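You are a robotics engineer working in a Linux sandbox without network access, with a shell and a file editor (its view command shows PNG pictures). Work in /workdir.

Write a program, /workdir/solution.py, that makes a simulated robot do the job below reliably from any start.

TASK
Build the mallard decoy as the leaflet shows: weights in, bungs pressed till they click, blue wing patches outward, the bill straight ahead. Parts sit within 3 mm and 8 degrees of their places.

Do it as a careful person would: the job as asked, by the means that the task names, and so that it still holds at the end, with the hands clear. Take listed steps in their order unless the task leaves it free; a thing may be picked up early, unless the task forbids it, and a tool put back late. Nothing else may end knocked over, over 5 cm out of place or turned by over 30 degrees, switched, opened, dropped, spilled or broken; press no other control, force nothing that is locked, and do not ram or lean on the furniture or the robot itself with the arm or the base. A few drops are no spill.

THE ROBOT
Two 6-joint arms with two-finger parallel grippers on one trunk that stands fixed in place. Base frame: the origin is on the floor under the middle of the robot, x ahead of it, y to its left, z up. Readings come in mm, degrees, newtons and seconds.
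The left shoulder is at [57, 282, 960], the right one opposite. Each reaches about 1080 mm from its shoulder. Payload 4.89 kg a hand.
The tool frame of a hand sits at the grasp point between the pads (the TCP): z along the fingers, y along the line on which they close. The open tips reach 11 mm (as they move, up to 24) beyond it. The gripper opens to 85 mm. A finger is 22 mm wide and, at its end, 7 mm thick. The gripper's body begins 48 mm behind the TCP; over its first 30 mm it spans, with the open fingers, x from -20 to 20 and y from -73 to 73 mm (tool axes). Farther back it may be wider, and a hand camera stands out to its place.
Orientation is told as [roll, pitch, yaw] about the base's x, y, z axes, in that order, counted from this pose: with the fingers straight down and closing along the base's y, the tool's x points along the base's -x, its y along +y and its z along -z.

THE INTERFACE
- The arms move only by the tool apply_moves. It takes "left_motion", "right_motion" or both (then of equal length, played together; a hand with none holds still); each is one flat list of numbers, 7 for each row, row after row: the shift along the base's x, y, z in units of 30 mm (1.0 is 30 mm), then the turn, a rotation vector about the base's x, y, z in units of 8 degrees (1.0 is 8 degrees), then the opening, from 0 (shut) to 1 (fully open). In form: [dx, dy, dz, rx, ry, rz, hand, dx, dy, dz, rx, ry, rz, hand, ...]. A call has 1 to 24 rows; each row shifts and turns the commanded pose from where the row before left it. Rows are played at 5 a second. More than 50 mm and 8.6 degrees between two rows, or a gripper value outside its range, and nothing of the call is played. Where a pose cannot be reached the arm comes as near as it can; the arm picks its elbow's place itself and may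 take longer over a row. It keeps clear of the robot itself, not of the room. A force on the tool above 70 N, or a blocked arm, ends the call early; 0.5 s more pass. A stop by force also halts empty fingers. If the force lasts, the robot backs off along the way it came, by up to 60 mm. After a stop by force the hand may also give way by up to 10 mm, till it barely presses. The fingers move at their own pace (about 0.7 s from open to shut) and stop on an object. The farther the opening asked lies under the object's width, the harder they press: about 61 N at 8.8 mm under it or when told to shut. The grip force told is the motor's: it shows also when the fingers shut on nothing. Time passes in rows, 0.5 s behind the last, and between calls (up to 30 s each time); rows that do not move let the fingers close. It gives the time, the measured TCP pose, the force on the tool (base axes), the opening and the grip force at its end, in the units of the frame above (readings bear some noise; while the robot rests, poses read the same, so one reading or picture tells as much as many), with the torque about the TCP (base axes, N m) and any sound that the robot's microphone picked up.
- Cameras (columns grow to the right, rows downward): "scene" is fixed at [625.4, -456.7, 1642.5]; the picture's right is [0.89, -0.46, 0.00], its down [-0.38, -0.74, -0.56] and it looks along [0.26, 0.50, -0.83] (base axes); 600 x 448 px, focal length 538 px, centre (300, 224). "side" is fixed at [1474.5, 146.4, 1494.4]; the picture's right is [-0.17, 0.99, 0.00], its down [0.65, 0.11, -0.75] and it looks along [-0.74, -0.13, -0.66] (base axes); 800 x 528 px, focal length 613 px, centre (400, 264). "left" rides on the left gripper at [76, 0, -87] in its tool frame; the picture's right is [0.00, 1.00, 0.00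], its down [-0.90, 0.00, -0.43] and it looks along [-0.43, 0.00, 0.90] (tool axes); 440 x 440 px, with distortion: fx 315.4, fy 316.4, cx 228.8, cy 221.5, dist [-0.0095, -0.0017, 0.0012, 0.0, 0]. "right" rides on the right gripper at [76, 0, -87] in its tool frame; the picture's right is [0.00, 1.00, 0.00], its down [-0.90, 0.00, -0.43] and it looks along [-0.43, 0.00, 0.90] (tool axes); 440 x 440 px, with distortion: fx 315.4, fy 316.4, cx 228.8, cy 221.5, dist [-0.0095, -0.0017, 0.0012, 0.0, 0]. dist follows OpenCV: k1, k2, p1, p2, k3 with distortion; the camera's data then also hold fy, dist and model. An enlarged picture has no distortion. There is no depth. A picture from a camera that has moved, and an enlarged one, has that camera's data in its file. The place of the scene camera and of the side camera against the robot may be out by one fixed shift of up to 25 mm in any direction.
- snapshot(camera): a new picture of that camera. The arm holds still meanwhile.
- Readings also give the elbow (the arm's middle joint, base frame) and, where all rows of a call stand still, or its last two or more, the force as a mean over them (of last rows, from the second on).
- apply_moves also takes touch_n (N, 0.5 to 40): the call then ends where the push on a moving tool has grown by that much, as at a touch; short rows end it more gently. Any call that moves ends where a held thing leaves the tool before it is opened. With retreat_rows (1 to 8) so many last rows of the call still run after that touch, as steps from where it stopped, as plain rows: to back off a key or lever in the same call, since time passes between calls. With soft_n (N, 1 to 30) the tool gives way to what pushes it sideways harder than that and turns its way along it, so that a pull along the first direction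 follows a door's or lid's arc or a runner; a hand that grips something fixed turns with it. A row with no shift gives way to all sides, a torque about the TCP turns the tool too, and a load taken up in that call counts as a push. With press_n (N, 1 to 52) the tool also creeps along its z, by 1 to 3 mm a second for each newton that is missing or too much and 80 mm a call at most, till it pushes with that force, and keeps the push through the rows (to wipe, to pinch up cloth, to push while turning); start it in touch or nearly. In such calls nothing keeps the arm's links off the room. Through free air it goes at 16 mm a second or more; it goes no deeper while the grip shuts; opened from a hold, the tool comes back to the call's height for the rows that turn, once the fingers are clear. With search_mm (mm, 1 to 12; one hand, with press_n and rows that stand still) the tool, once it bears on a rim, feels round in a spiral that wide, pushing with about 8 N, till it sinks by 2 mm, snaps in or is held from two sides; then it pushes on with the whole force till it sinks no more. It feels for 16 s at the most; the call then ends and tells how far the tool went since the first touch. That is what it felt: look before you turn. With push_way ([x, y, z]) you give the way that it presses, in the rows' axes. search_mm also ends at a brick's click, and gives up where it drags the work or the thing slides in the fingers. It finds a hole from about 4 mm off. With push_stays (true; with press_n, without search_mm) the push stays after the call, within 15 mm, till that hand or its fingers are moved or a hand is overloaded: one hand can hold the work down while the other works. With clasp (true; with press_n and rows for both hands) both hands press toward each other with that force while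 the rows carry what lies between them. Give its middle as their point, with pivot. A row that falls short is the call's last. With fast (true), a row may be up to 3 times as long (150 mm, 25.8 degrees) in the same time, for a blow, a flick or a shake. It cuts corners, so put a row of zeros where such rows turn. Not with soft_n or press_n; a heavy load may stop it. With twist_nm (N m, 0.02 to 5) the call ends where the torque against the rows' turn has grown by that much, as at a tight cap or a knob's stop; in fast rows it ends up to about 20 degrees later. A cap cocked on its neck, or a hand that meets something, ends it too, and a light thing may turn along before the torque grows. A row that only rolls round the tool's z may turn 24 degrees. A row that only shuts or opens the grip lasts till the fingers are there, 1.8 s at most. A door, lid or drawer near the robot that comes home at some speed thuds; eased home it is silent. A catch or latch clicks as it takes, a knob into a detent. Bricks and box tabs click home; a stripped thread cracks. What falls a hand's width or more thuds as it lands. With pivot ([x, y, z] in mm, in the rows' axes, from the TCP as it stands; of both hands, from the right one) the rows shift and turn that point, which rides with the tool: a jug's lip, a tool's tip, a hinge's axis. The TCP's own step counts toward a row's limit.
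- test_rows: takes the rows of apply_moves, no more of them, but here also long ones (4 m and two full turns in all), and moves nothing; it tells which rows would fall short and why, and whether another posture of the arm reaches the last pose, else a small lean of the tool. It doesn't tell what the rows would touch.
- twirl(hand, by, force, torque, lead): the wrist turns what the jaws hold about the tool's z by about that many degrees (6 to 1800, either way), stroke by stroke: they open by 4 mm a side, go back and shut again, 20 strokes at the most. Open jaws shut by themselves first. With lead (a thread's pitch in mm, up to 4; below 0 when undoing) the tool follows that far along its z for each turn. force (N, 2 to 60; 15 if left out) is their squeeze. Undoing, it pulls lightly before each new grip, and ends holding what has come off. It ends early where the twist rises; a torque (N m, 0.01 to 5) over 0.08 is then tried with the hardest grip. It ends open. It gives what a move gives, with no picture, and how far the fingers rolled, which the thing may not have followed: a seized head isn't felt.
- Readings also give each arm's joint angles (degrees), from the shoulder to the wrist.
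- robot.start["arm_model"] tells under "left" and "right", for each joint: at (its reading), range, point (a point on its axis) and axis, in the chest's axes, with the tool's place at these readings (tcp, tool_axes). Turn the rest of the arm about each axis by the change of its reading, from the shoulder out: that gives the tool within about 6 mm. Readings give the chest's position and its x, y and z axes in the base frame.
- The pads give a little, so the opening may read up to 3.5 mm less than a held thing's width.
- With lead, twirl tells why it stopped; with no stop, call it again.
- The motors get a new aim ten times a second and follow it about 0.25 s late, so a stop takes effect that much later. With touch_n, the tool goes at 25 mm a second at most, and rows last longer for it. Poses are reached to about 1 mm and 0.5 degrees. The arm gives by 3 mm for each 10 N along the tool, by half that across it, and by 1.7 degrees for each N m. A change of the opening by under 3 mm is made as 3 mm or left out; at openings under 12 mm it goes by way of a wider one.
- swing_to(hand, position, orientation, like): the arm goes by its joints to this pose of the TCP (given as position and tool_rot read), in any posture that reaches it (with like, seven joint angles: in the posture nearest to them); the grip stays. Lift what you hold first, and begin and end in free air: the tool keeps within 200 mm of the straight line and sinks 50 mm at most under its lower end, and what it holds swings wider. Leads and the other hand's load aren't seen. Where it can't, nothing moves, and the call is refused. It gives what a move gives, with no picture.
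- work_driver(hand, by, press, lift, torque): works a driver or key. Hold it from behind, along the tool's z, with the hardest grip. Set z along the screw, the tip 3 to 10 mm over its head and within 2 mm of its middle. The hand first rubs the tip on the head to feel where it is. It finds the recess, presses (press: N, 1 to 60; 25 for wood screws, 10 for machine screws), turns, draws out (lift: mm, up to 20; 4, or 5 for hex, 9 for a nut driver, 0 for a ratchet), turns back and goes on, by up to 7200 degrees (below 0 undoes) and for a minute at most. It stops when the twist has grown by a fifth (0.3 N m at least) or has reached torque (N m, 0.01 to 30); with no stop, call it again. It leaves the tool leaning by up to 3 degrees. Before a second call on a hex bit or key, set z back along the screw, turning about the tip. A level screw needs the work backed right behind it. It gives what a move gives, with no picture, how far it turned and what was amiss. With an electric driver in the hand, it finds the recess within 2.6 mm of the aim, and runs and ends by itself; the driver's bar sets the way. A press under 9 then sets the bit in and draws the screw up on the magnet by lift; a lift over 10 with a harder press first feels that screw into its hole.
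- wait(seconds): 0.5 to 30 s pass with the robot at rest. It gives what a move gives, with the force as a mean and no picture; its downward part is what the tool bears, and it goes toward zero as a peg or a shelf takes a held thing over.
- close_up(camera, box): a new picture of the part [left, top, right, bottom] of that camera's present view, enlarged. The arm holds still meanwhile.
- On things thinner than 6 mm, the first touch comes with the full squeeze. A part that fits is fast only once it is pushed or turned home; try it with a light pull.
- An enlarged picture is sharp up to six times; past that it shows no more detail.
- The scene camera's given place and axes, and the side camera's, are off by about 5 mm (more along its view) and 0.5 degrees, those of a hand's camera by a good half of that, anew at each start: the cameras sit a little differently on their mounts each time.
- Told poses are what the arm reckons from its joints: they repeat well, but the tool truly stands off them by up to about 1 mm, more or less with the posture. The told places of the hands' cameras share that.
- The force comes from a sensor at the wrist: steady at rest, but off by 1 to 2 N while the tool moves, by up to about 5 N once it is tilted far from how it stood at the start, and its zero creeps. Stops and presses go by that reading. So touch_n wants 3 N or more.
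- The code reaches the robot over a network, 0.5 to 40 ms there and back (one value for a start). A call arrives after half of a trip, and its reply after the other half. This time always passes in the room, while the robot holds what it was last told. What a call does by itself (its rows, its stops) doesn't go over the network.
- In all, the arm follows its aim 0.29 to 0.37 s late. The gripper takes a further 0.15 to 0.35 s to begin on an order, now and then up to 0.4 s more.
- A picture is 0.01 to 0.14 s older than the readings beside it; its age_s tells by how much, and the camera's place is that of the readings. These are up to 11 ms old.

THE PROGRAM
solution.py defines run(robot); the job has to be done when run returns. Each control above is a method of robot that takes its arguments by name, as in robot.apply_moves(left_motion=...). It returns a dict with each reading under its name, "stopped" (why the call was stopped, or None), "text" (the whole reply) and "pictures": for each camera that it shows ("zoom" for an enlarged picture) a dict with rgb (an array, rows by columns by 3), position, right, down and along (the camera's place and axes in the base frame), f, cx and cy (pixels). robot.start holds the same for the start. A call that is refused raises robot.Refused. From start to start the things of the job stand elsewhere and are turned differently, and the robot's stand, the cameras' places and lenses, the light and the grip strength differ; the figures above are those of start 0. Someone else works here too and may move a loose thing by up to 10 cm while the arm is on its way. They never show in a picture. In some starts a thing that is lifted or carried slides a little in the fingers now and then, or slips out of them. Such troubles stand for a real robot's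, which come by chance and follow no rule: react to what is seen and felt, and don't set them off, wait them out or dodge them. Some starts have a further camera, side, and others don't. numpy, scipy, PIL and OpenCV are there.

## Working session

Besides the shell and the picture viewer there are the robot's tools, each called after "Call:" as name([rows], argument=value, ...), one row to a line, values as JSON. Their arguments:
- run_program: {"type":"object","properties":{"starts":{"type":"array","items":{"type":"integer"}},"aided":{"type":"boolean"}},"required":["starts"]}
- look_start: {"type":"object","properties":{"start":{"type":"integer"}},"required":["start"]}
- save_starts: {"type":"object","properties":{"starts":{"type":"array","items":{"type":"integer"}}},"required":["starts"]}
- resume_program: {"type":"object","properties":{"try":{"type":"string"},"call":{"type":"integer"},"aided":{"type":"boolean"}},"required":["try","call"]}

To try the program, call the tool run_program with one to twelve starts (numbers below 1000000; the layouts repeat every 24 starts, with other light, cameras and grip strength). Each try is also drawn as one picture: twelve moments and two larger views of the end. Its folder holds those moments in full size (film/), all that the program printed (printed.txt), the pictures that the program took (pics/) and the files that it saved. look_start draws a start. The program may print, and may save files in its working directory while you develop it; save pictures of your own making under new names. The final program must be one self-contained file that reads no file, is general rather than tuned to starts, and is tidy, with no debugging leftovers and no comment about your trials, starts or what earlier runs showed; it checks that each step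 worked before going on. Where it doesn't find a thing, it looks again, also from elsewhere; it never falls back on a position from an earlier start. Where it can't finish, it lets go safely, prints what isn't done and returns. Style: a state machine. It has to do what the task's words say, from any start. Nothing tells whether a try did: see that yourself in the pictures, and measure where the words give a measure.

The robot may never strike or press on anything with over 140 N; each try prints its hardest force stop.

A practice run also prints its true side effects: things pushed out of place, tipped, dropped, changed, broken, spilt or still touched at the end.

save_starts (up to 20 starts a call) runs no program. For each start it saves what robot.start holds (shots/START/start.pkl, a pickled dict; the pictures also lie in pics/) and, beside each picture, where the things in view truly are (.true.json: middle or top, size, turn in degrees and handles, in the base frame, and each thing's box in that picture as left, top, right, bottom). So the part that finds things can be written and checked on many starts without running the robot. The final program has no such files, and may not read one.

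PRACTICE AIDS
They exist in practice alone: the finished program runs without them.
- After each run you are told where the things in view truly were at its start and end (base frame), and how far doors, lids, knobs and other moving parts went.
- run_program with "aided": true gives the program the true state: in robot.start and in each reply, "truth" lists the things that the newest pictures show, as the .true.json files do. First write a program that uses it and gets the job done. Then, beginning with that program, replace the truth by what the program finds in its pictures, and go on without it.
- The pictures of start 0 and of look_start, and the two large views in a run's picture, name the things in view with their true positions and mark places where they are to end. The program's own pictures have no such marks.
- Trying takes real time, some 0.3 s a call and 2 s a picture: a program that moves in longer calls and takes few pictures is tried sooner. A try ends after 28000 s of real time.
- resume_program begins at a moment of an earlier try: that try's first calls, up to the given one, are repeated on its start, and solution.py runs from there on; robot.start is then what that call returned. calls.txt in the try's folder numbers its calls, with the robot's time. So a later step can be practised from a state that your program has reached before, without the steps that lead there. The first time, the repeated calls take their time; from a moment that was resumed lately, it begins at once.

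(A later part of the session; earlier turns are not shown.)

```bash
cd /workdir; ls -la . src dev; cat src/01_geometry.py src/02_shapes.py
```

```text
.:
total 44
drwxr-xr-x  8 agent agent 4096 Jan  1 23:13 .
drwxr-xr-x 22 root  root  4096 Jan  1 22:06 ..
drwxr-xr-x  2 agent agent 4096 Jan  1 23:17 dev
drwxr-xr-x  2 agent agent 4096 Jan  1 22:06 pics
drwxr-xr-x 11 agent agent 4096 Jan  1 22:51 runs
drwxr-xr-x 22 agent agent 4096 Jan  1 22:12 shots
-rw-r--r--  1 agent agent 8374 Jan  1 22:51 solution.py
drwxr-xr-x  2 agent agent 4096 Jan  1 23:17 src
drwxr-xr-x  3 agent agent 4096 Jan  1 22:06 start0

dev:
total 7068
drwxr-xr-x 2 agent agent    4096 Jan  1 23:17 .
drwxr-xr-x 8 agent agent    4096 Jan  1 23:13 ..
-rw-r--r-- 1 agent agent     990 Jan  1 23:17 aid.py
-rw-r--r-- 1 agent agent    7022 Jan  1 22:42 base.py
-rw-r--r-- 1 agent agent 2624170 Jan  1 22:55 body.res
-rw-r--r-- 1 agent agent 2628714 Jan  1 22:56 body2.res
-rw-r--r-- 1 agent agent    1547 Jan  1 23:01 common3.py
-rw-r--r-- 1 agent agent    1079 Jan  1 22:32 e1.py
-rw-r--r-- 1 agent agent    1924 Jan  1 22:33 e2.py
-rw-r--r-- 1 agent agent    1388 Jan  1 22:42 e3.py
-rw-r--r-- 1 agent agent    1352 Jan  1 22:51 e4.py
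-rw-r--r-- 1 agent agent    2483 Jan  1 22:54 fbody.py
-rw-r--r-- 1 agent agent     682 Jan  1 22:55 fbody2.py
-rw-r--r-- 1 agent agent    2163 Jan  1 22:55 ffing.py
-rw-r--r-- 1 agent agent    2045 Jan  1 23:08 fhead.py
-rw-r--r-- 1 agent agent  371004 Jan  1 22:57 fing.res
-rw-r--r-- 1 agent agent    9619 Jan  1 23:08 fitlib.py
-rw-r--r-- 1 agent agent    1854 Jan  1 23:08 fround.py
-rw-r--r-- 1 agent agent    2030 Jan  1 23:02 ftail.py
-rw-r--r-- 1 agent agent     962 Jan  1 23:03 ftail2.py
-rw-r--r-- 1 agent agent    2617 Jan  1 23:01 fwing.py
-rw-r--r-- 1 agent agent  354074 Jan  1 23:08 head.res
-rw-r--r-- 1 agent agent     740 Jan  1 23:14 lib.py
-rw-r--r-- 1 agent agent     501 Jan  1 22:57 m9.res
-rw-r--r-- 1 agent agent     832 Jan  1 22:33 mont.py
-rw-r--r-- 1 agent agent  292210 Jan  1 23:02 tail.res
-rw-r--r-- 1 agent agent  233570 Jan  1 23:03 tail2.res
-rw-r--r-- 1 agent agent     330 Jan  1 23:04 truth.py
-rw-r--r-- 1 agent agent    1508 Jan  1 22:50 vz.py
-rw-r--r-- 1 agent agent  612106 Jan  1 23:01 wing.res

src:
total 56
drwxr-xr-x 2 agent agent  4096 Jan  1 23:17 .
drwxr-xr-x 8 agent agent  4096 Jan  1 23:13 ..
-rw-r--r-- 1 agent agent  2257 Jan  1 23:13 01_geometry.py
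-rw-r--r-- 1 agent agent 13468 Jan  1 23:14 02_shapes.py
-rw-r--r-- 1 agent agent  2316 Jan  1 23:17 02b_job.py
-rw-r--r-- 1 agent agent  7050 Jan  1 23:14 03_vision.py
-rw-r--r-- 1 agent agent  6784 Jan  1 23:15 05_arm.py
-rw-r--r-- 1 agent agent  7709 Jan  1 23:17 06_planner.py
"""Builds the mallard decoy.

A state machine takes the parts in the leaflet's order.  Things are found by their colours and
measured by fitting their outlines to the pictures of the hand cameras.  Every grasp is chosen so
that the arm reaches both the part and its seat without touching anything else.

Lengths are in mm, angles in degrees, forces in N; poses are 4 x 4 matrices.
"""
from collections import Counter
from dataclasses import dataclass
from functools import lru_cache

import cv2
import numpy as np
from numpy.linalg import inv, norm
from numpy.polynomial.polynomial import polyval
from scipy.interpolate import CubicSpline
from scipy.spatial import ConvexHull
from scipy.spatial.transform import Rotation


# ---------------------------------------------------------------------------------- poses

def pose(rotation, position=(0, 0, 0)):
    result = np.eye(4)
    result[:3, :3], result[:3, 3] = rotation, position
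    return result


def shift(x=0.0, y=0.0, z=0.0):
    return pose(np.eye(3), (x, y, z))


def turn(x=0.0, y=0.0, z=0.0):
    """Turns about x, then about y, then about z."""
    return pose(Rotation.from_euler("xyz", (x, y, z), degrees=True).as_matrix())


def twist(values):
    """The pose for a shift and a rotation vector."""
    return pose(Rotation.from_rotvec(values[3:], degrees=True).as_matrix(), values[:3])


def untwist(frame):
    return np.r_[frame[:3, 3], Rotation.from_matrix(frame[:3, :3]).as_rotvec(degrees=True)]


def moved(frame, points):
    """Points in a frame, or in each of a stack of frames, as seen from outside."""
    offset = frame[:3, 3] if frame.ndim == 2 else frame[..., None, :3, 3]
    return np.asarray(points, float) @ np.swapaxes(frame[..., :3, :3], -1, -2) + offset


def mean_pose(frames):
    frames = np.array(frames)
    return pose(Rotation.from_matrix(frames[:, :3, :3]).mean().as_matrix(), frames[:, :3, 3].mean(0))


def apart(a, b):
    """The distance and the angle between two poses."""
    step = untwist(inv(a) @ b)
    return norm(step[:3]), norm(step[3:])


def unit(vectors):
    return vectors / (norm(vectors, axis=-1, keepdims=True) + 1e-12)


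def vectors(x, y, z):
    return np.stack(np.broadcast_arrays(x, y, z), -1).astype(float)


FINGERS_DOWN = turn(y=180)


# ---------------------------------------------------------------------------------- shapes
# A solid is a nearly convex stack of rings: an array of (rings, points in a ring, 3).

def smooth(rows, times=3):
    steps = np.arange((len(rows) - 1) * times + 1) / times
    return CubicSpline(np.arange(len(rows)), rows)(steps)


def around(count):
    angles = np.arange(count) * 2 * np.pi / count
    return np.cos(angles), np.sin(angles)


def loft(rows, count=64, power=1.0):
    """Level ellipses, each given as (z, front x, back x, half width)."""
    z, front, back, half = np.transpose(rows)[..., None]
    cos, sin = (np.sign(v) * np.abs(v) ** power for v in around(count))
    return vectors((front + back) / 2 + (front - back) / 2 * cos, half * sin, z)


def lathe(profile, x=0.0, y=0.0, count=40):
    """Level circles, each given as (radius, z)."""
    return loft([(z, r, -r, r) for r, z in profile], count) + (x, y, 0)


def rod(radius, length, chamfer):
    return lathe([(radius - chamfer, 0), (radius, chamfer), (radius, length - chamfer),
                  (radius - chamfer, length)])


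def prism(rows):
    """Level rectangles, each given as (z, least x, most x, least y, most y)."""
    return np.array([[(x0, y0, z), (x1, y0, z), (x1, y1, z), (x0, y1, z)]
                     for z, x0, x1, y0, y1 in rows], float)


def closed(ring):
    return np.r_[ring, ring[:1]]


def circle(radius, z, x=0.0, y=0.0):
    return closed(lathe([(radius, z)], x, y)[0])


def facets(solid):
    """The four corners of each facet, the two lids included."""
    lids = solid[[0, -1]].mean(1, keepdims=True) + 0 * solid[:1]
    rings = np.r_[lids[:1], solid, lids[1:]]
    beside = np.roll(rings, -1, 1)
    return np.stack([rings[:-1], beside[:-1], beside[1:], rings[1:]])


def outward(corners):
    normals = unit(np.cross(corners[2] - corners[0], corners[3] - corners[1]))
    middles = corners.mean(0)
    return normals * np.sign(np.sum(normals * (middles - middles.mean((0, 1)))))


def bounding_planes(solid):
    planes = ConvexHull(solid.reshape(-1, 3), qhull_options="QJ").equations
    return planes[np.unique(np.round(planes[:, :3] * 12), axis=0, return_index=True)[1]]


def screened(planes, eye, points, slack):
    """Which points a convex solid, shrunk by the slack, hides from the eye."""
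    rates = (points - eye) @ planes[:, :3].T
    cuts = -(planes[:, :3] @ eye + planes[:, 3] + slack) / np.where(rates == 0, 1e-12, rates)
    enters = np.where(rates < 0, cuts, 0).max(1)
    return enters < np.minimum(np.where(rates >= 0, cuts, 1).min(1), 1)


def skin(solid, spacing):
    """Evenly spread points on a solid, with their normals."""
    corners = facets(solid)
    points, normals = [], []
    for (a, b, c, d), normal in zip(corners.swapaxes(0, 1), outward(corners)):
        across, along = (int(max(norm(p, axis=1).max(), norm(q, axis=1).max()) / spacing * 1.5) + 2
                         for p, q in ((b - a, c - d), (d - a, c - b)))
        u = np.linspace(0, 1, across)[:, None, None, None]
        v = np.linspace(0, 1, along)[:, None, None]
        spread = (a + (b - a) * u) * (1 - v) + (d + (c - d) * u) * v
        points.append(spread.reshape(-1, 3))
        normals.append((normal + 0 * spread).reshape(-1, 3))
    points, normals = np.concatenate(points), np.concatenate(normals)
    keep = np.unique(np.round(points / spacing), axis=0, return_index=True)[1]
    return points[keep], normals[keep]


class Shape:
    """Solids with the creases and paint borders that show on them."""

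    def __init__(self, solids, lines=(), paint=None, slack=0.15, spacing=2.0):
        self.solids, self.lines, self.slack = solids, list(lines), slack
        self.hulls = [bounding_planes(solid) for solid in solids]
        self.facets = [(corners.mean(0), outward(corners)) for corners in map(facets, solids)]
        skins = [skin(solid, spacing) for solid in solids]
        self.points, self.normals = (np.concatenate(each) for each in zip(*skins))
        self.colours = paint(*self.points.T) if paint else None
        self.middle = (self.points.min(0) + self.points.max(0)) / 2
        self.radius = norm(self.points - self.middle, axis=1).max()

    def hides(self, eye, points, slack):
        return np.any([screened(hull, eye, points, slack) for hull in self.hulls], 0)

    def edges(self, eye, spacing):
        """Points on the outlines and lines that the eye sees, with their directions."""
        starts, ends, owners = [], [], []
        for index, (solid, (middles, normals)) in enumerate(zip(self.solids, self.facets)):
            facing = np.sum(normals * (eye - middles), -1) > 0
            rim = facing[1:] != facing[:-1]
            rib = (facing != np.roll(facing, 1, 1))[1:-1]
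            starts += [solid[rim], solid[:-1][rib]]
            ends += [np.roll(solid, -1, 1)[rim], solid[1:][rib]]
            owners += [index] * (rim.sum() + rib.sum())
        for line in self.lines:
            starts.append(line[:-1])
            ends.append(line[1:])
            owners += [-1] * (len(line) - 1)
        starts = np.concatenate(starts)
        steps = np.concatenate(ends) - starts
        lengths = norm(np.cross(steps, unit(starts - eye)), axis=1) + 1e-9
        total = np.cumsum(lengths)
        marks = np.arange(spacing / 2, total[-1], spacing)
        which = np.searchsorted(total, marks)
        points = starts[which] + steps[which] * (1 - (total[which] - marks) / lengths[which])[:, None]
        seen = np.ones(len(points), bool)
        for index, hull in enumerate(self.hulls):
            seen &= (np.array(owners)[which] == index) | ~screened(hull, eye, points, self.slack)
        return points[seen], steps[which][seen]


# Each part has its origin on its underside, in the socket or the axis that locates it, and its x
# toward the decoy's front.  The body has its origin on the table under its middle.

DECK = 60.9
BORES = ((15, 31), (15, -31))
WING_PEGS = ((-35, 27), (-35, -27))
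NECK_X, TAIL_X = 87, -95
WHITE, BLACK, GREY, RED, GREEN, YELLOW, BLUE, BROWN, DARK_BROWN, PALE_WOOD, OAK = range(11)


def plain(colour):
    return lambda x, y, z: np.full(len(x), colour)


def body_shape():
    rows = [(0.9, 117.5, 59.75), (8.9, 130.3, 64.85), (18.9, 137.95, 68.65), (30.9, 140.2, 69.8),
            (42.9, 137.4, 68.85), (53.9, 128.75, 64.75), (DECK, 118.55, 58.75)]
    hull = loft([(z, 0.2 + a, 0.2 - a, b) for z, a, b in smooth(rows)], 72, 0.85)
    hull[..., 1] *= 1 + 0.0439 * hull[..., 0] / 140
    pegs = [lathe([(4, DECK), (4, DECK + 7.05), (3.25, DECK + 7.8)], *at, 20) for at in WING_PEGS]
    pegs.append(prism([(DECK + z, TAIL_X - h, TAIL_X + h, -h, h)
                       for z, h in ((0, 5.55), (9.2, 5.55), (10.2, 4.55))]))
    lines = [circle(9.3, DECK, *at) for at in BORES] + [circle(6.2, DECK, NECK_X)]
    lines += [vectors([-40, 50], y, DECK) for y in (48.77, -48.77)]
    for x, bow, half in ((-86.06, -2.65, 33), (-75.95, -2.81, 38), (56.46, 2.83, 46)):
        y = np.linspace(-half, half, 13)
        lines.append(vectors(x + bow * (y / 49) ** 2, y, DECK))

    def paint(x, y, z):
        return np.select([z > DECK + 1, x > 58, x < -87, x < -77, np.abs(y) > 49],
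                         [PALE_WOOD, RED, BLACK, WHITE, WHITE], DARK_BROWN)

    return Shape([hull] + pegs, lines, paint, slack=0.3, spacing=3)


def wing_shape(side):
    """The left wing for side 1, the right one for side -1."""
    cos, sin = around(64)
    x = 65 * cos
    y = polyval(cos, (-0.63, 4.07, -4.32, 1.0)) + sin * polyval(cos, (18.96, 8.16, 1.5, 0.85, -2.29))
    dome = [(8.85, 1, 1, 0), (14.2, 0.971, 0.965, 0.57), (19.6, 0.842, 0.839, 4.15),
            (23.53, 0.646, 0.63, 9.24), (25.86, 0.419, 0.408, 14.2), (26.75, 0.229, 0.1, 13.2)]
    z, length, width, ahead = np.r_[[(0, 0.989, 0.983, 0)], smooth(dome, 2)].T[..., None]
    solid = vectors(x * length + ahead - 26.92, y * width - 0.33, z)

    def patch_border(at):
        return 10.8 + 0.094 * at

    def bar(at):
        """A line across the patch, from the wing's foot to the patch's upper border."""
        cut = np.array([(at, np.interp(at, ring[32::-1, 0], ring[32::-1, 1]), ring[0, 2])
                        for ring in solid])
        top = np.interp(-patch_border(at), -cut[1:, 1], cut[1:, 2])
        return np.r_[cut[cut[:, 2] < top], [(at, patch_border(at), top)]]

    lines = [bar(at) for at in (-53.11, -49.84, -17.35, -13.86)]
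    lines.append(np.array([bar(at)[-1] for at in np.linspace(-53.11, -13.86, 7)]))

    def paint(x, y, z):
        outside = (y * side < patch_border(x)) | (x < -53.1) | (x > -13.9)
        return np.select([outside, (x < -49.8) | (x > -17.4)], [BROWN, WHITE], BLUE)

    return Shape([solid * (1, side, 1)], [line * (1, side, 1) for line in lines], paint, slack=0.6)


def tail_shape():
    rows = [(0, 17.45, -17.55, 24), (6, 17.35, -20.2, 24.95), (12, 17.55, -28.35, 24.45),
            (18, 15.2, -39, 21.95), (23, 6.6, -45.35, 17.7), (27, -3.55, -51.65, 12.45),
            (29.5, -21.85, -52.8, 8.15), (31, -45.1, -53, 3.25)]
    angles = np.linspace(-np.pi / 2, np.pi / 2, 25)
    cos, sin = np.cos(angles), np.sin(angles)
    border = vectors(-34.94 + 2 * cos ** 2, 14.26 * sin, 22.18 + 9 * cos)
    return Shape([loft(smooth(rows))], [border], lambda x, y, z: np.where(x < -34, WHITE, BLACK), 0.9)


def head_shape():
    skull = [(10, 13.5, -15.1, 15.05), (17, 23.3, -17.6, 17.85), (25, 34.2, -21.4, 21.4),
             (33, 40.2, -22.9, 22.2), (42, 40.4, -22.9, 21.3), (51, 35.2, -20.95, 17.95),
             (58, 25.85, -15.85, 12.95), (62, 16.4, -8.35, 7), (63.7, 7.6, 0.1, 0.3)]
    bill = [(36, 34.15, 11.25, 10.45), (47, 30.85, 11.1, 8.05), (58, 26.6, 11.5, 5),
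            (68, 24.35, 11.75, 3.85), (75, 23.2, 11.2, 3.3), (80, 22.5, 7.95, 3.1),
            (82.25, 22.15, 4.4, 2.1), (82.95, 22.1, 1.65, 0.65)]
    x, z, wide, high = smooth(bill).T[..., None]
    cos, sin = around(32)
    eye = [(3.46 * np.cos(a), 45.93 + 3.46 * np.sin(a)) for a in np.radians([-80, -40, 0, 40, 80])]
    solids = [loft(smooth(skull)), lathe([(19.5, 0), (18.1, 9.7), (17, 22)]),
              vectors(x, wide * cos, z + high * sin), lathe(eye, 20, 17.7, 12), lathe(eye, 20, -17.7, 12)]
    return Shape(solids, (), lambda x, y, z: np.where(x > 41, YELLOW, GREEN), 0.3)


def weight_shape():
    return Shape([rod(8.8, 30, 1.15)], [circle(7.6, 30), circle(7.6, 0)], plain(GREY), spacing=1.5)


def bung_shape():
    solids = [lathe([(12, 9), (12, 17.5), (10.5, 19)]), lathe([(8, 0), (9.1, 1.15), (9.1, 10)])]
    return Shape(solids, [circle(10.5, 19), circle(12, 17.5)], plain(PALE_WOOD), spacing=1.5)


def dowel_shape():
    lines = [circle(4.6, 50), circle(6, 48.6), circle(4.6, 0), circle(6, 1.4)]
    return Shape([rod(6, 50, 1.4)], lines, plain(PALE_WOOD), spacing=1.5)


def ring_shape():
    lines = [circle(radius, z) for radius in (19.5, 7.4) for z in (0, 9)] + [circle(20.5, 8)]
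    return Shape([rod(20.5, 9, 1)], lines, lambda x, y, z: np.where(np.hypot(x, y) > 7, WHITE, DARK_BROWN))


def block_shape():
    solid = prism([(z, -30, 30, -30, 30) for z in (0, 20)])
    return Shape([solid], [closed(solid[1])], plain(OAK))


def finger_tip(opening):
    """How far the finger tips reach beyond the TCP."""
    shut = 1 - opening / 85
    return np.sqrt(57.15 ** 2 - (opening / 2 - 5.34) ** 2) - 31.99 - 0.51 * shut + 0.12 * shut ** 2


def pad_outline(opening):
    """The x and z of a finger pad's rim, from one upper corner round the tip to the other."""
    arc = np.radians(np.linspace(0, 90, 7))
    half = np.r_[[(10.98, -37.46)], np.c_[6.08 + 4.9 * np.cos(arc), 4.9 * np.sin(arc) - 4.9]]
    return np.r_[half, half[::-1] * (-1, 1)] + (0, finger_tip(opening))


def pads_shape(opening):
    """The edges of the finger pads that face the hand's camera, in the tool frame."""
    x, z = pad_outline(opening).T
    inner = opening / 2 + 0.14 - 0.17 * (1 - opening / 85)
    first = 3 if opening > 20 else 9
    lines = [vectors(x[first:], inner, z[first:]), vectors(x[3], [inner, inner + 6.62], z[3]),
             vectors(x[0], [inner + 1.56, inner + 6.62], z[0]), vectors(-x[0], [inner, inner + 3], z[0])]
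    lines += [vectors(x[0], inner + depth, [z[0], z.max() - 4]) for depth in (1.56, 6.62)]
    palm = prism([(depth, -5, 5, -5, 5) for depth in (-200, -190)])
    return Shape([palm], [line * (1, side, 1) for line in lines for side in (1, -1)], spacing=10)


@lru_cache(maxsize=None)
def hand_shape(opening, sweep=0):
    """The gripper in its tool frame, with the room that the fingers need to open by the sweep."""
    inner, outer, tip = opening / 2, (opening + sweep) / 2, finger_tip(opening)
    x, z = pad_outline(opening).T
    finger = [np.array([vectors(x, y, z) for y in (inner, outer + 6.7)]),
              prism([(depth, -7.5, 7.5, inner + 6, outer + 13.5) for depth in (tip - 41, tip - 6)]),
              prism([(tip - 38, -14, 14, inner, outer + 14), (tip - 44, -14, 14, inner - 1, outer + 32),
                     (-72, -20, 20, 8, 73), (-110, -20, 20, 8, 73)])]
    palm = [prism([(-48, -20, 20, -35, 35), (-78, -20, 20, -40, 40)]),
            lathe([(42, -78), (45, -200)], count=12),
            prism([(depth, -68, -38, -25, 25) for depth in (-88, -152)])]
    return Shape([solid * (1, side, 1) for solid in finger for side in (1, -1)] + palm, spacing=5)


CAMERA_HOUSING = Shape([np.array([vectors([58, 94, 110, 74], y, [-94, -77, -111, -129])
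                                  for y in (-20, 20)])], spacing=5)
```

```bash
cd /workdir; cat src/02b_job.py src/03_vision.py src/05_arm.py
```

```text
# ---------------------------------------------------------------------------------- the job

@dataclass(eq=False)
class Kind:
    """A kind of thing and, for a part, how it is held."""
    name: str
    shape: Shape
    is_round: bool = False
    width: float = 0.0          # between the pads
    pinch: tuple = (0, 0, 0)    # the point between the pads
    floor: float = 0.0          # the fingers stay above this height
    skew: float = 0.0           # the pads close along y turned by this angle


BODY = Kind("body", body_shape())
BLOCK = Kind("dowel block", block_shape())
WEIGHT = Kind("weight", weight_shape(), True, 17.6, (0, 0, 25), 17)
BUNG = Kind("bung", bung_shape(), True, 24, (0, 0, 14.5), 10.5)
TAIL = Kind("tail", tail_shape(), False, 50, (-2.5, 0, 7.5), 2)
LEFT_WING = Kind("left wing", wing_shape(1), False, 41.2, (-4, 0, 8.8), 2, 1.3)
RIGHT_WING = Kind("right wing", wing_shape(-1), False, 41.2, (-4, 0, 8.8), 2, -1.3)
DOWEL = Kind("dowel", dowel_shape(), True, 12, (0, 0, 42), 32)
RING = Kind("ring", ring_shape(), True, 41, (0, 0, 5.5), 1.8)
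HEAD = Kind("head", head_shape(), False, 44.4, (8.5, 0, 34), 22)


@dataclass(eq=False)
class Step:
    """A part and its seat on the body; the heights are those of the part's underside."""
    kind: Kind
    place: tuple
    meets: float        # here it meets the rim or the peg
    let_go: float       # here the fingers let go of it
    home: float         # here it ends

    def seat(self, height=None):
        return shift(*self.place, self.home if height is None else height)


STEPS = ([Step(WEIGHT, bore, DECK, DECK - 14, DECK - 40) for bore in BORES]
         + [Step(BUNG, bore, DECK, DECK - 6, DECK - 9) for bore in BORES]
         + [Step(TAIL, (TAIL_X, 0), DECK + 10, DECK, DECK),
            Step(LEFT_WING, BORES[0], DECK + 10, DECK, DECK),
            Step(RIGHT_WING, BORES[1], DECK + 10, DECK, DECK),
            Step(DOWEL, (NECK_X, 0), DECK, DECK - 22, DECK - 22),
            Step(RING, (NECK_X, 0), DECK + 28, DECK, DECK),
            Step(HEAD, (NECK_X, 0), DECK + 28, DECK + 9, DECK + 9)])


@dataclass(eq=False)
class Thing:
    kind: Kind
    pose: np.ndarray

    def points(self):
        return moved(self.pose, self.kind.shape.points)

    def middle(self):
        return moved(self.pose, self.kind.shape.middle)


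# ---------------------------------------------------------------------------------- measuring

NOMINAL_MOUNT = pose([[0, -0.9027, -0.4303], [1, 0, 0], [0, -0.4303, 0.9027]], (76.5, 0, -87))
DRAWS = np.random.default_rng(0).normal(size=(4000, 6)) * np.linspace(0, 1.3, 4000)[:, None] ** 0.3


class View:
    """An undistorted picture from a hand's camera, and what of the robot is in its way."""

    def __init__(self, picture, camera, in_the_way=()):
        self.image = cv2.GaussianBlur(picture["rgb"].astype(np.float32), (0, 0), 0.5)
        self.focal = picture["f"]
        self.centre = np.array([picture["cx"], picture["cy"]]) - 0.5
        self.camera, self.eye, self.in_the_way = camera, camera[:3, 3], list(in_the_way)

    def pixels(self, points):
        local = (points - self.eye) @ self.camera[:3, :3]
        return local[..., :2] / np.maximum(local[..., 2:], 1) * self.focal + self.centre

    def frames(self, points, border=3):
        pixels = self.pixels(points)
        return np.all((pixels > border) & (pixels < np.array(self.image.shape[1::-1]) - 1 - border), -1)

    def shows(self, points, others=()):
        """Which points lie in the picture and are hidden neither by the robot nor by the others."""
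        shown = self.frames(points)
        for shape, where in self.in_the_way + list(others):
            back = inv(where)
            eye, local = moved(back, self.eye), moved(back, points)
            near = shown & (norm(np.cross(shape.middle - eye, unit(local - eye)), axis=1) < shape.radius + 2)
            if near.any():
                shown[near] = ~shape.hides(eye, local[near], slack=-0.8)
        return shown

    def read(self, image, points):
        """An image's values at the points, which come as rows by columns."""
        pixels = self.pixels(points).astype(np.float32)
        return cv2.remap(image, pixels[..., 0], pixels[..., 1], cv2.INTER_LINEAR,
                         borderMode=cv2.BORDER_REPLICATE)


class Scan:
    """The edges that a view shows across the outline expected of a shape."""

    def __init__(self, view, shape, where, pivot, reach, others):
        self.pixel = norm(moved(where, shape.middle) - view.eye) / view.focal
        spacing = max(min(shape.radius / 40, 2.5), 2 * self.pixel)
        points, directions = shape.edges(moved(inv(where), view.eye), spacing)
        points, directions = moved(where, points), directions @ where[:3, :3].T
        shown = view.shows(points, others)
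        self.points, rays = points[shown], unit(points[shown] - view.eye)
        across = unit(np.cross(rays, directions[shown]))
        lever = np.radians(np.cross(self.points - pivot[:3, 3], across))
        self.rates = np.c_[across @ pivot[:3, :3], lever @ pivot[:3, :3]]
        self.step = self.pixel / 2
        self.half = int(reach / self.step) + 6
        if not shown.any():
            return
        offsets = np.arange(-self.half - 2, self.half + 3)[:, None] * self.step
        lines = self.points[:, None] + across[:, None] * offsets
        along = np.cross(across, rays)[:, None] * self.pixel
        colours = sum(view.read(view.image, lines + k * along) for k in (-1.3, 0, 1.3)) / 3
        self.slope = norm(colours[:, 4:] - colours[:, :-4], axis=2)
        peaks = (self.slope >= np.roll(self.slope, 1, 1)) & (self.slope > np.roll(self.slope, -1, 1))
        peaks[:, [0, -1]] = False
        self.strength = np.maximum(self.slope - 0.7 * cv2.blur(self.slope, (13, 1)), 0) * peaks

    def votes(self, steps, blur):
        """How much of the outline would lie on edges after each of the small steps."""
        width = max(blur / self.step, 1)
        spread = cv2.GaussianBlur(np.minimum(self.strength / 10, 1) ** 2, (int(width * 5) | 1, 1), width)
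        spread = np.minimum(spread * width * 2.5, 1)
        spread -= 0.5 * spread.mean(1, keepdims=True)
        spread[:, [0, -1]] = 0
        columns = np.clip(np.rint(self.rates @ steps.T / self.step) + self.half, 0, 2 * self.half)
        return np.take_along_axis(spread, columns.astype(int), 1).sum(0)

    def nearest(self, blur):
        """For each point the offset to its likeliest edge, and the trust in that edge."""
        offsets = np.arange(-self.half, self.half + 1) * self.step
        liking = np.sqrt(self.strength) * np.exp(-0.5 * (offsets / max(blur, self.pixel)) ** 2)
        rows, best = np.arange(len(liking)), np.clip(liking.argmax(1), 1, 2 * self.half - 1)
        before, at, after = (self.slope[rows, best + k] for k in (-1, 0, 1))
        fraction = np.clip(0.5 * (before - after) / np.minimum(before - 2 * at + after, -1e-6), -1, 1)
        return offsets[best] + fraction * self.step, np.minimum(self.strength[rows, best] / 10, 1) ** 2


@dataclass
class Fit:
    """A measured pose, the share of the visible outline that lies on edges, and its length."""
    pose: np.ndarray
    support: float = 0.0
    count: int = 0


def fit_outline(sights, guess, doubt, pivot=None, others=()):
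    """Fits a pose to (view, shape) pairs.

    The doubt tells how far the guess may be off along and about the axes of the pivot; those of the
    base, placed in the guess's origin, if there is none.
    """
    pivot = shift(*guess[:3, 3]) if pivot is None else pivot
    doubt = np.asarray(doubt, float) + 1e-3
    span = max(doubt[:3].max(), np.radians(doubt[3:].max()) * min(sights[0][1].radius, 80) * 0.7)
    change = np.zeros(6)

    def placed():
        return pivot @ twist(change) @ inv(pivot) @ guess

    def scans(reach):
        about = pivot @ shift(*change[:3])
        made = [Scan(view, shape, placed(), about, reach, others) for view, shape in sights]
        return [scan for scan in made if len(scan.points)]

    share = 1.0
    while share * span > 0.5:
        steps, found = DRAWS * doubt * share, scans(3 * share * span)
        if not found:
            return Fit(guess)
        votes = sum(scan.votes(steps, max(share * span / 5, 0.25)) for scan in found)
        votes /= sum(len(scan.points) for scan in found)
        change += steps[np.argmax(votes - 0.006 * np.sum(((change + steps) / doubt) ** 2, 1))]
        share *= 0.45
    for blur in (0.8, 0.5, 0.35):
        found = scans(2.5 * blur)
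        if not found:
            return Fit(guess)
        rates = np.concatenate([scan.rates for scan in found])
        offsets, trust = np.concatenate([scan.nearest(blur) for scan in found], 1)
        pixel = np.concatenate([np.full(len(scan.points), scan.pixel) for scan in found])
        noise, step = np.maximum(0.35 * blur, 0.4 * pixel), np.zeros(6)
        for _ in range(6):
            weights = trust / (1 + ((offsets - rates @ step) / noise) ** 2) ** 2 / (2.5 * noise) ** 2
            step = np.linalg.solve(rates.T @ (rates * weights[:, None]) + np.diag(doubt ** -2),
                                   rates.T @ (weights * offsets) - change / doubt ** 2)
        change += step
    on_edge = (trust > 0.15) & (np.abs(offsets - rates @ step) < np.maximum(0.3, 0.8 * pixel))
    return Fit(placed(), on_edge.mean(), len(on_edge))


# ---------------------------------------------------------------------------------- the arms

SHOULDER = np.array([60.0, 420.0, 960.0])
SIDESTEP, UPPER_ARM, FOREARM, WRIST, HAND = 134.0, 425.0, 392.0, 100.0, 242.0
STRETCH = 809.0
JOINT_RANGE = np.array([(-165, -85, 5, -55, 15, -170), (165, 105, 155, 262, 165, 170)])
FULLY_OPEN = 85.0
UP = np.array([0.0, 0.0, 1.0])


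class Arm:
    """One arm: its kinematics, its last readings and its camera."""

    def __init__(self, robot, name):
        self.robot, self.name, self.side = robot, name, 1 if name == "left" else -1
        self.shoulder = SHOULDER * (1, self.side, 1)
        self.told_mount = self.mount = NOMINAL_MOUNT
        self.read(robot.start)
        self.order = min(self.opening, FULLY_OPEN)

    def read(self, reply):
        self.reply, self.stopped = reply, reply["stopped"]
        self.pose = shift(*reply[f"{self.name}_position"]) @ turn(*reply[f"{self.name}_tool_rot"]) @ FINGERS_DOWN
        self.opening = reply[f"{self.name}_grip_width"]
        self.force = np.array(reply[f"{self.name}_ft_force"])

    def joints(self, tools):
        """The six joint angles for tool poses, and how far the two long links have to stretch."""
        x, y, z, position = np.moveaxis(tools[..., :3, :], -1, 0)
        wrist = position - HAND * z - self.shoulder
        out = np.sqrt(np.maximum(wrist[..., 0] ** 2 + wrist[..., 1] ** 2 - SIDESTEP ** 2, 1))
        swing = np.arctan2(wrist[..., 1], wrist[..., 0]) + self.side * np.arctan2(SIDESTEP, out)
        ahead, aside = vectors(np.cos(swing), np.sin(swing), 0), vectors(-np.sin(swing), np.cos(swing), 0)
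        link = unit(np.cross(z, aside))
        link_out, link_up = np.sum(link * ahead, -1), link[..., 2]
        out, high = out - WRIST * link_out, wrist[..., 2] - WRIST * link_up
        stretch = np.hypot(out, high)
        elbow = np.arccos(np.clip((stretch ** 2 - UPPER_ARM ** 2 - FOREARM ** 2) / (2 * UPPER_ARM * FOREARM), -1, 1))
        lift = np.arctan2(out, high) - np.arctan2(FOREARM * np.sin(elbow), UPPER_ARM + FOREARM * np.cos(elbow))
        nod = lift + elbow + np.pi / 2 - np.arctan2(link_out, link_up)
        lean = np.pi / 2 + self.side * np.arcsin(np.clip(np.sum(z * aside, -1), -1, 1))
        roll = -self.side * np.arctan2(np.sum(y * link, -1), -np.sum(x * link, -1))
        return np.degrees(np.stack([-self.side * swing, lift, elbow, nod, lean, roll], -1)), stretch

    def tool_at(self, joints):
        swing, lift, elbow, nod, lean, roll = joints
        return (shift(*self.shoulder) @ turn(z=-self.side * swing) @ shift(y=-self.side * SIDESTEP)
                @ turn(y=lift) @ shift(z=UPPER_ARM) @ turn(y=elbow) @ shift(z=FOREARM)
                @ turn(y=-nod) @ shift(x=WRIST) @ turn(x=self.side * (lean - 90)) @ FINGERS_DOWN
                @ turn(z=-self.side * roll) @ shift(z=HAND))

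    def strain(self, tools):
        """A cost that grows toward the limits of the arm and is infinite beyond them."""
        joints, stretch = self.joints(tools)
        inside = np.all((joints > JOINT_RANGE[0]) & (joints < JOINT_RANGE[1]), -1) & (stretch < STRETCH)
        cost = (np.maximum(stretch - STRETCH + 30, 0) / 22) ** 2 + (np.maximum(np.abs(joints[..., 5]) - 150, 0) / 15) ** 2
        return np.where(inside, cost, np.inf)

    def move(self, *poses, opening=None, rest=1, pace=40.0, **guard):
        """Moves on straight lines through the poses; tells whether it got to the end."""
        self.order = self.order if opening is None else float(np.clip(opening, 0, FULLY_OPEN))
        steps, last = [], self.pose
        for goal in poses:
            step = np.r_[goal[:3, 3] - last[:3, 3], untwist(goal @ inv(last))[3:]]
            count = int(max(norm(step[:3]) / pace, norm(step[3:]) / 8)) + 1
            steps += [step / count / (30, 30, 30, 8, 8, 8)] * count
            last = goal
        rows = [[*step, self.order / FULLY_OPEN] for step in steps + [np.zeros(6)] * rest]
        for first in range(0, len(rows), 24):
            motion = np.ravel(rows[first:first + 24]).tolist()
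            self.read(self.robot.apply_moves(**{f"{self.name}_motion": motion}, **guard))
            if self.stopped:
                return False
        return True

    def picture(self, box):
        reply = self.robot.close_up(camera=self.name, box=[int(round(edge)) for edge in box])
        picture = reply["pictures"]["zoom"]
        axes = np.transpose([picture["right"], picture["down"], picture["along"]])
        return picture, pose(Rotation.from_matrix(axes).as_matrix(), picture["position"])

    def box_around(self, points):
        """The square of the camera's picture that holds the points."""
        lens = self.robot.start["pictures"][self.name]
        size = lens["rgb"].shape[0]
        local = moved(inv(self.pose @ self.mount), points)
        pixels = local[:, :2] / np.maximum(local[:, 2:], 1) * lens["f"] + (lens["cx"], lens["cy"])
        low, high = np.clip(pixels.min(0), 0, size), np.clip(pixels.max(0), 0, size)
        half = np.clip((high - low).max() / 2, size / 10, size / 2)
        middle = np.clip((low + high) / 2, half, size - half)
        return [*(middle - half), *(middle + half)]

    def look(self, points=None, margin=8.0):
        """A view of the points, enlarged as far as they allow, or of all that the camera sees."""
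        size = self.robot.start["pictures"][self.name]["rgb"].shape[0]
        box = [0, 0, size, size]
        if points is not None:
            box = self.box_around(np.concatenate([points + step for step in margin * np.r_[np.eye(3), -np.eye(3)]]))
        picture, told = self.picture(box)
        self.pose = mean_pose([self.pose, told @ inv(self.told_mount)])
        return View(picture, self.pose @ self.mount, [(hand_shape(round(self.opening)), self.pose)])

    def calibrate(self):
        """Finds how the camera truly sits on the gripper, from the finger pads in its pictures."""
        pictures, mounts = [], []
        for opening, sides in ((10, [0]), (42, [-1, 1]), (FULLY_OPEN, [-1, 1])):
            self.move(opening=opening, rest=3)
            for side in sides:
                middle = np.array([0, side * (self.opening / 2 + 3), finger_tip(self.opening) - 14])
                picture, told = self.picture(self.box_around(moved(self.pose, middle + 28 * np.r_[np.eye(3), -np.eye(3)])))
                pictures.append((picture, pads_shape(self.opening)))
                mounts.append(inv(self.pose) @ told)
        self.told_mount = mean_pose(mounts)
        sights = [(View(picture, self.told_mount), pads) for picture, pads in pictures]
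        fit = fit_outline(sights, np.eye(4), (2.5, 2.5, 2.5, 0.15, 0.15, 0.15), self.told_mount)
        self.mount = inv(fit.pose) @ self.told_mount
        return fit.support > 0.6
```

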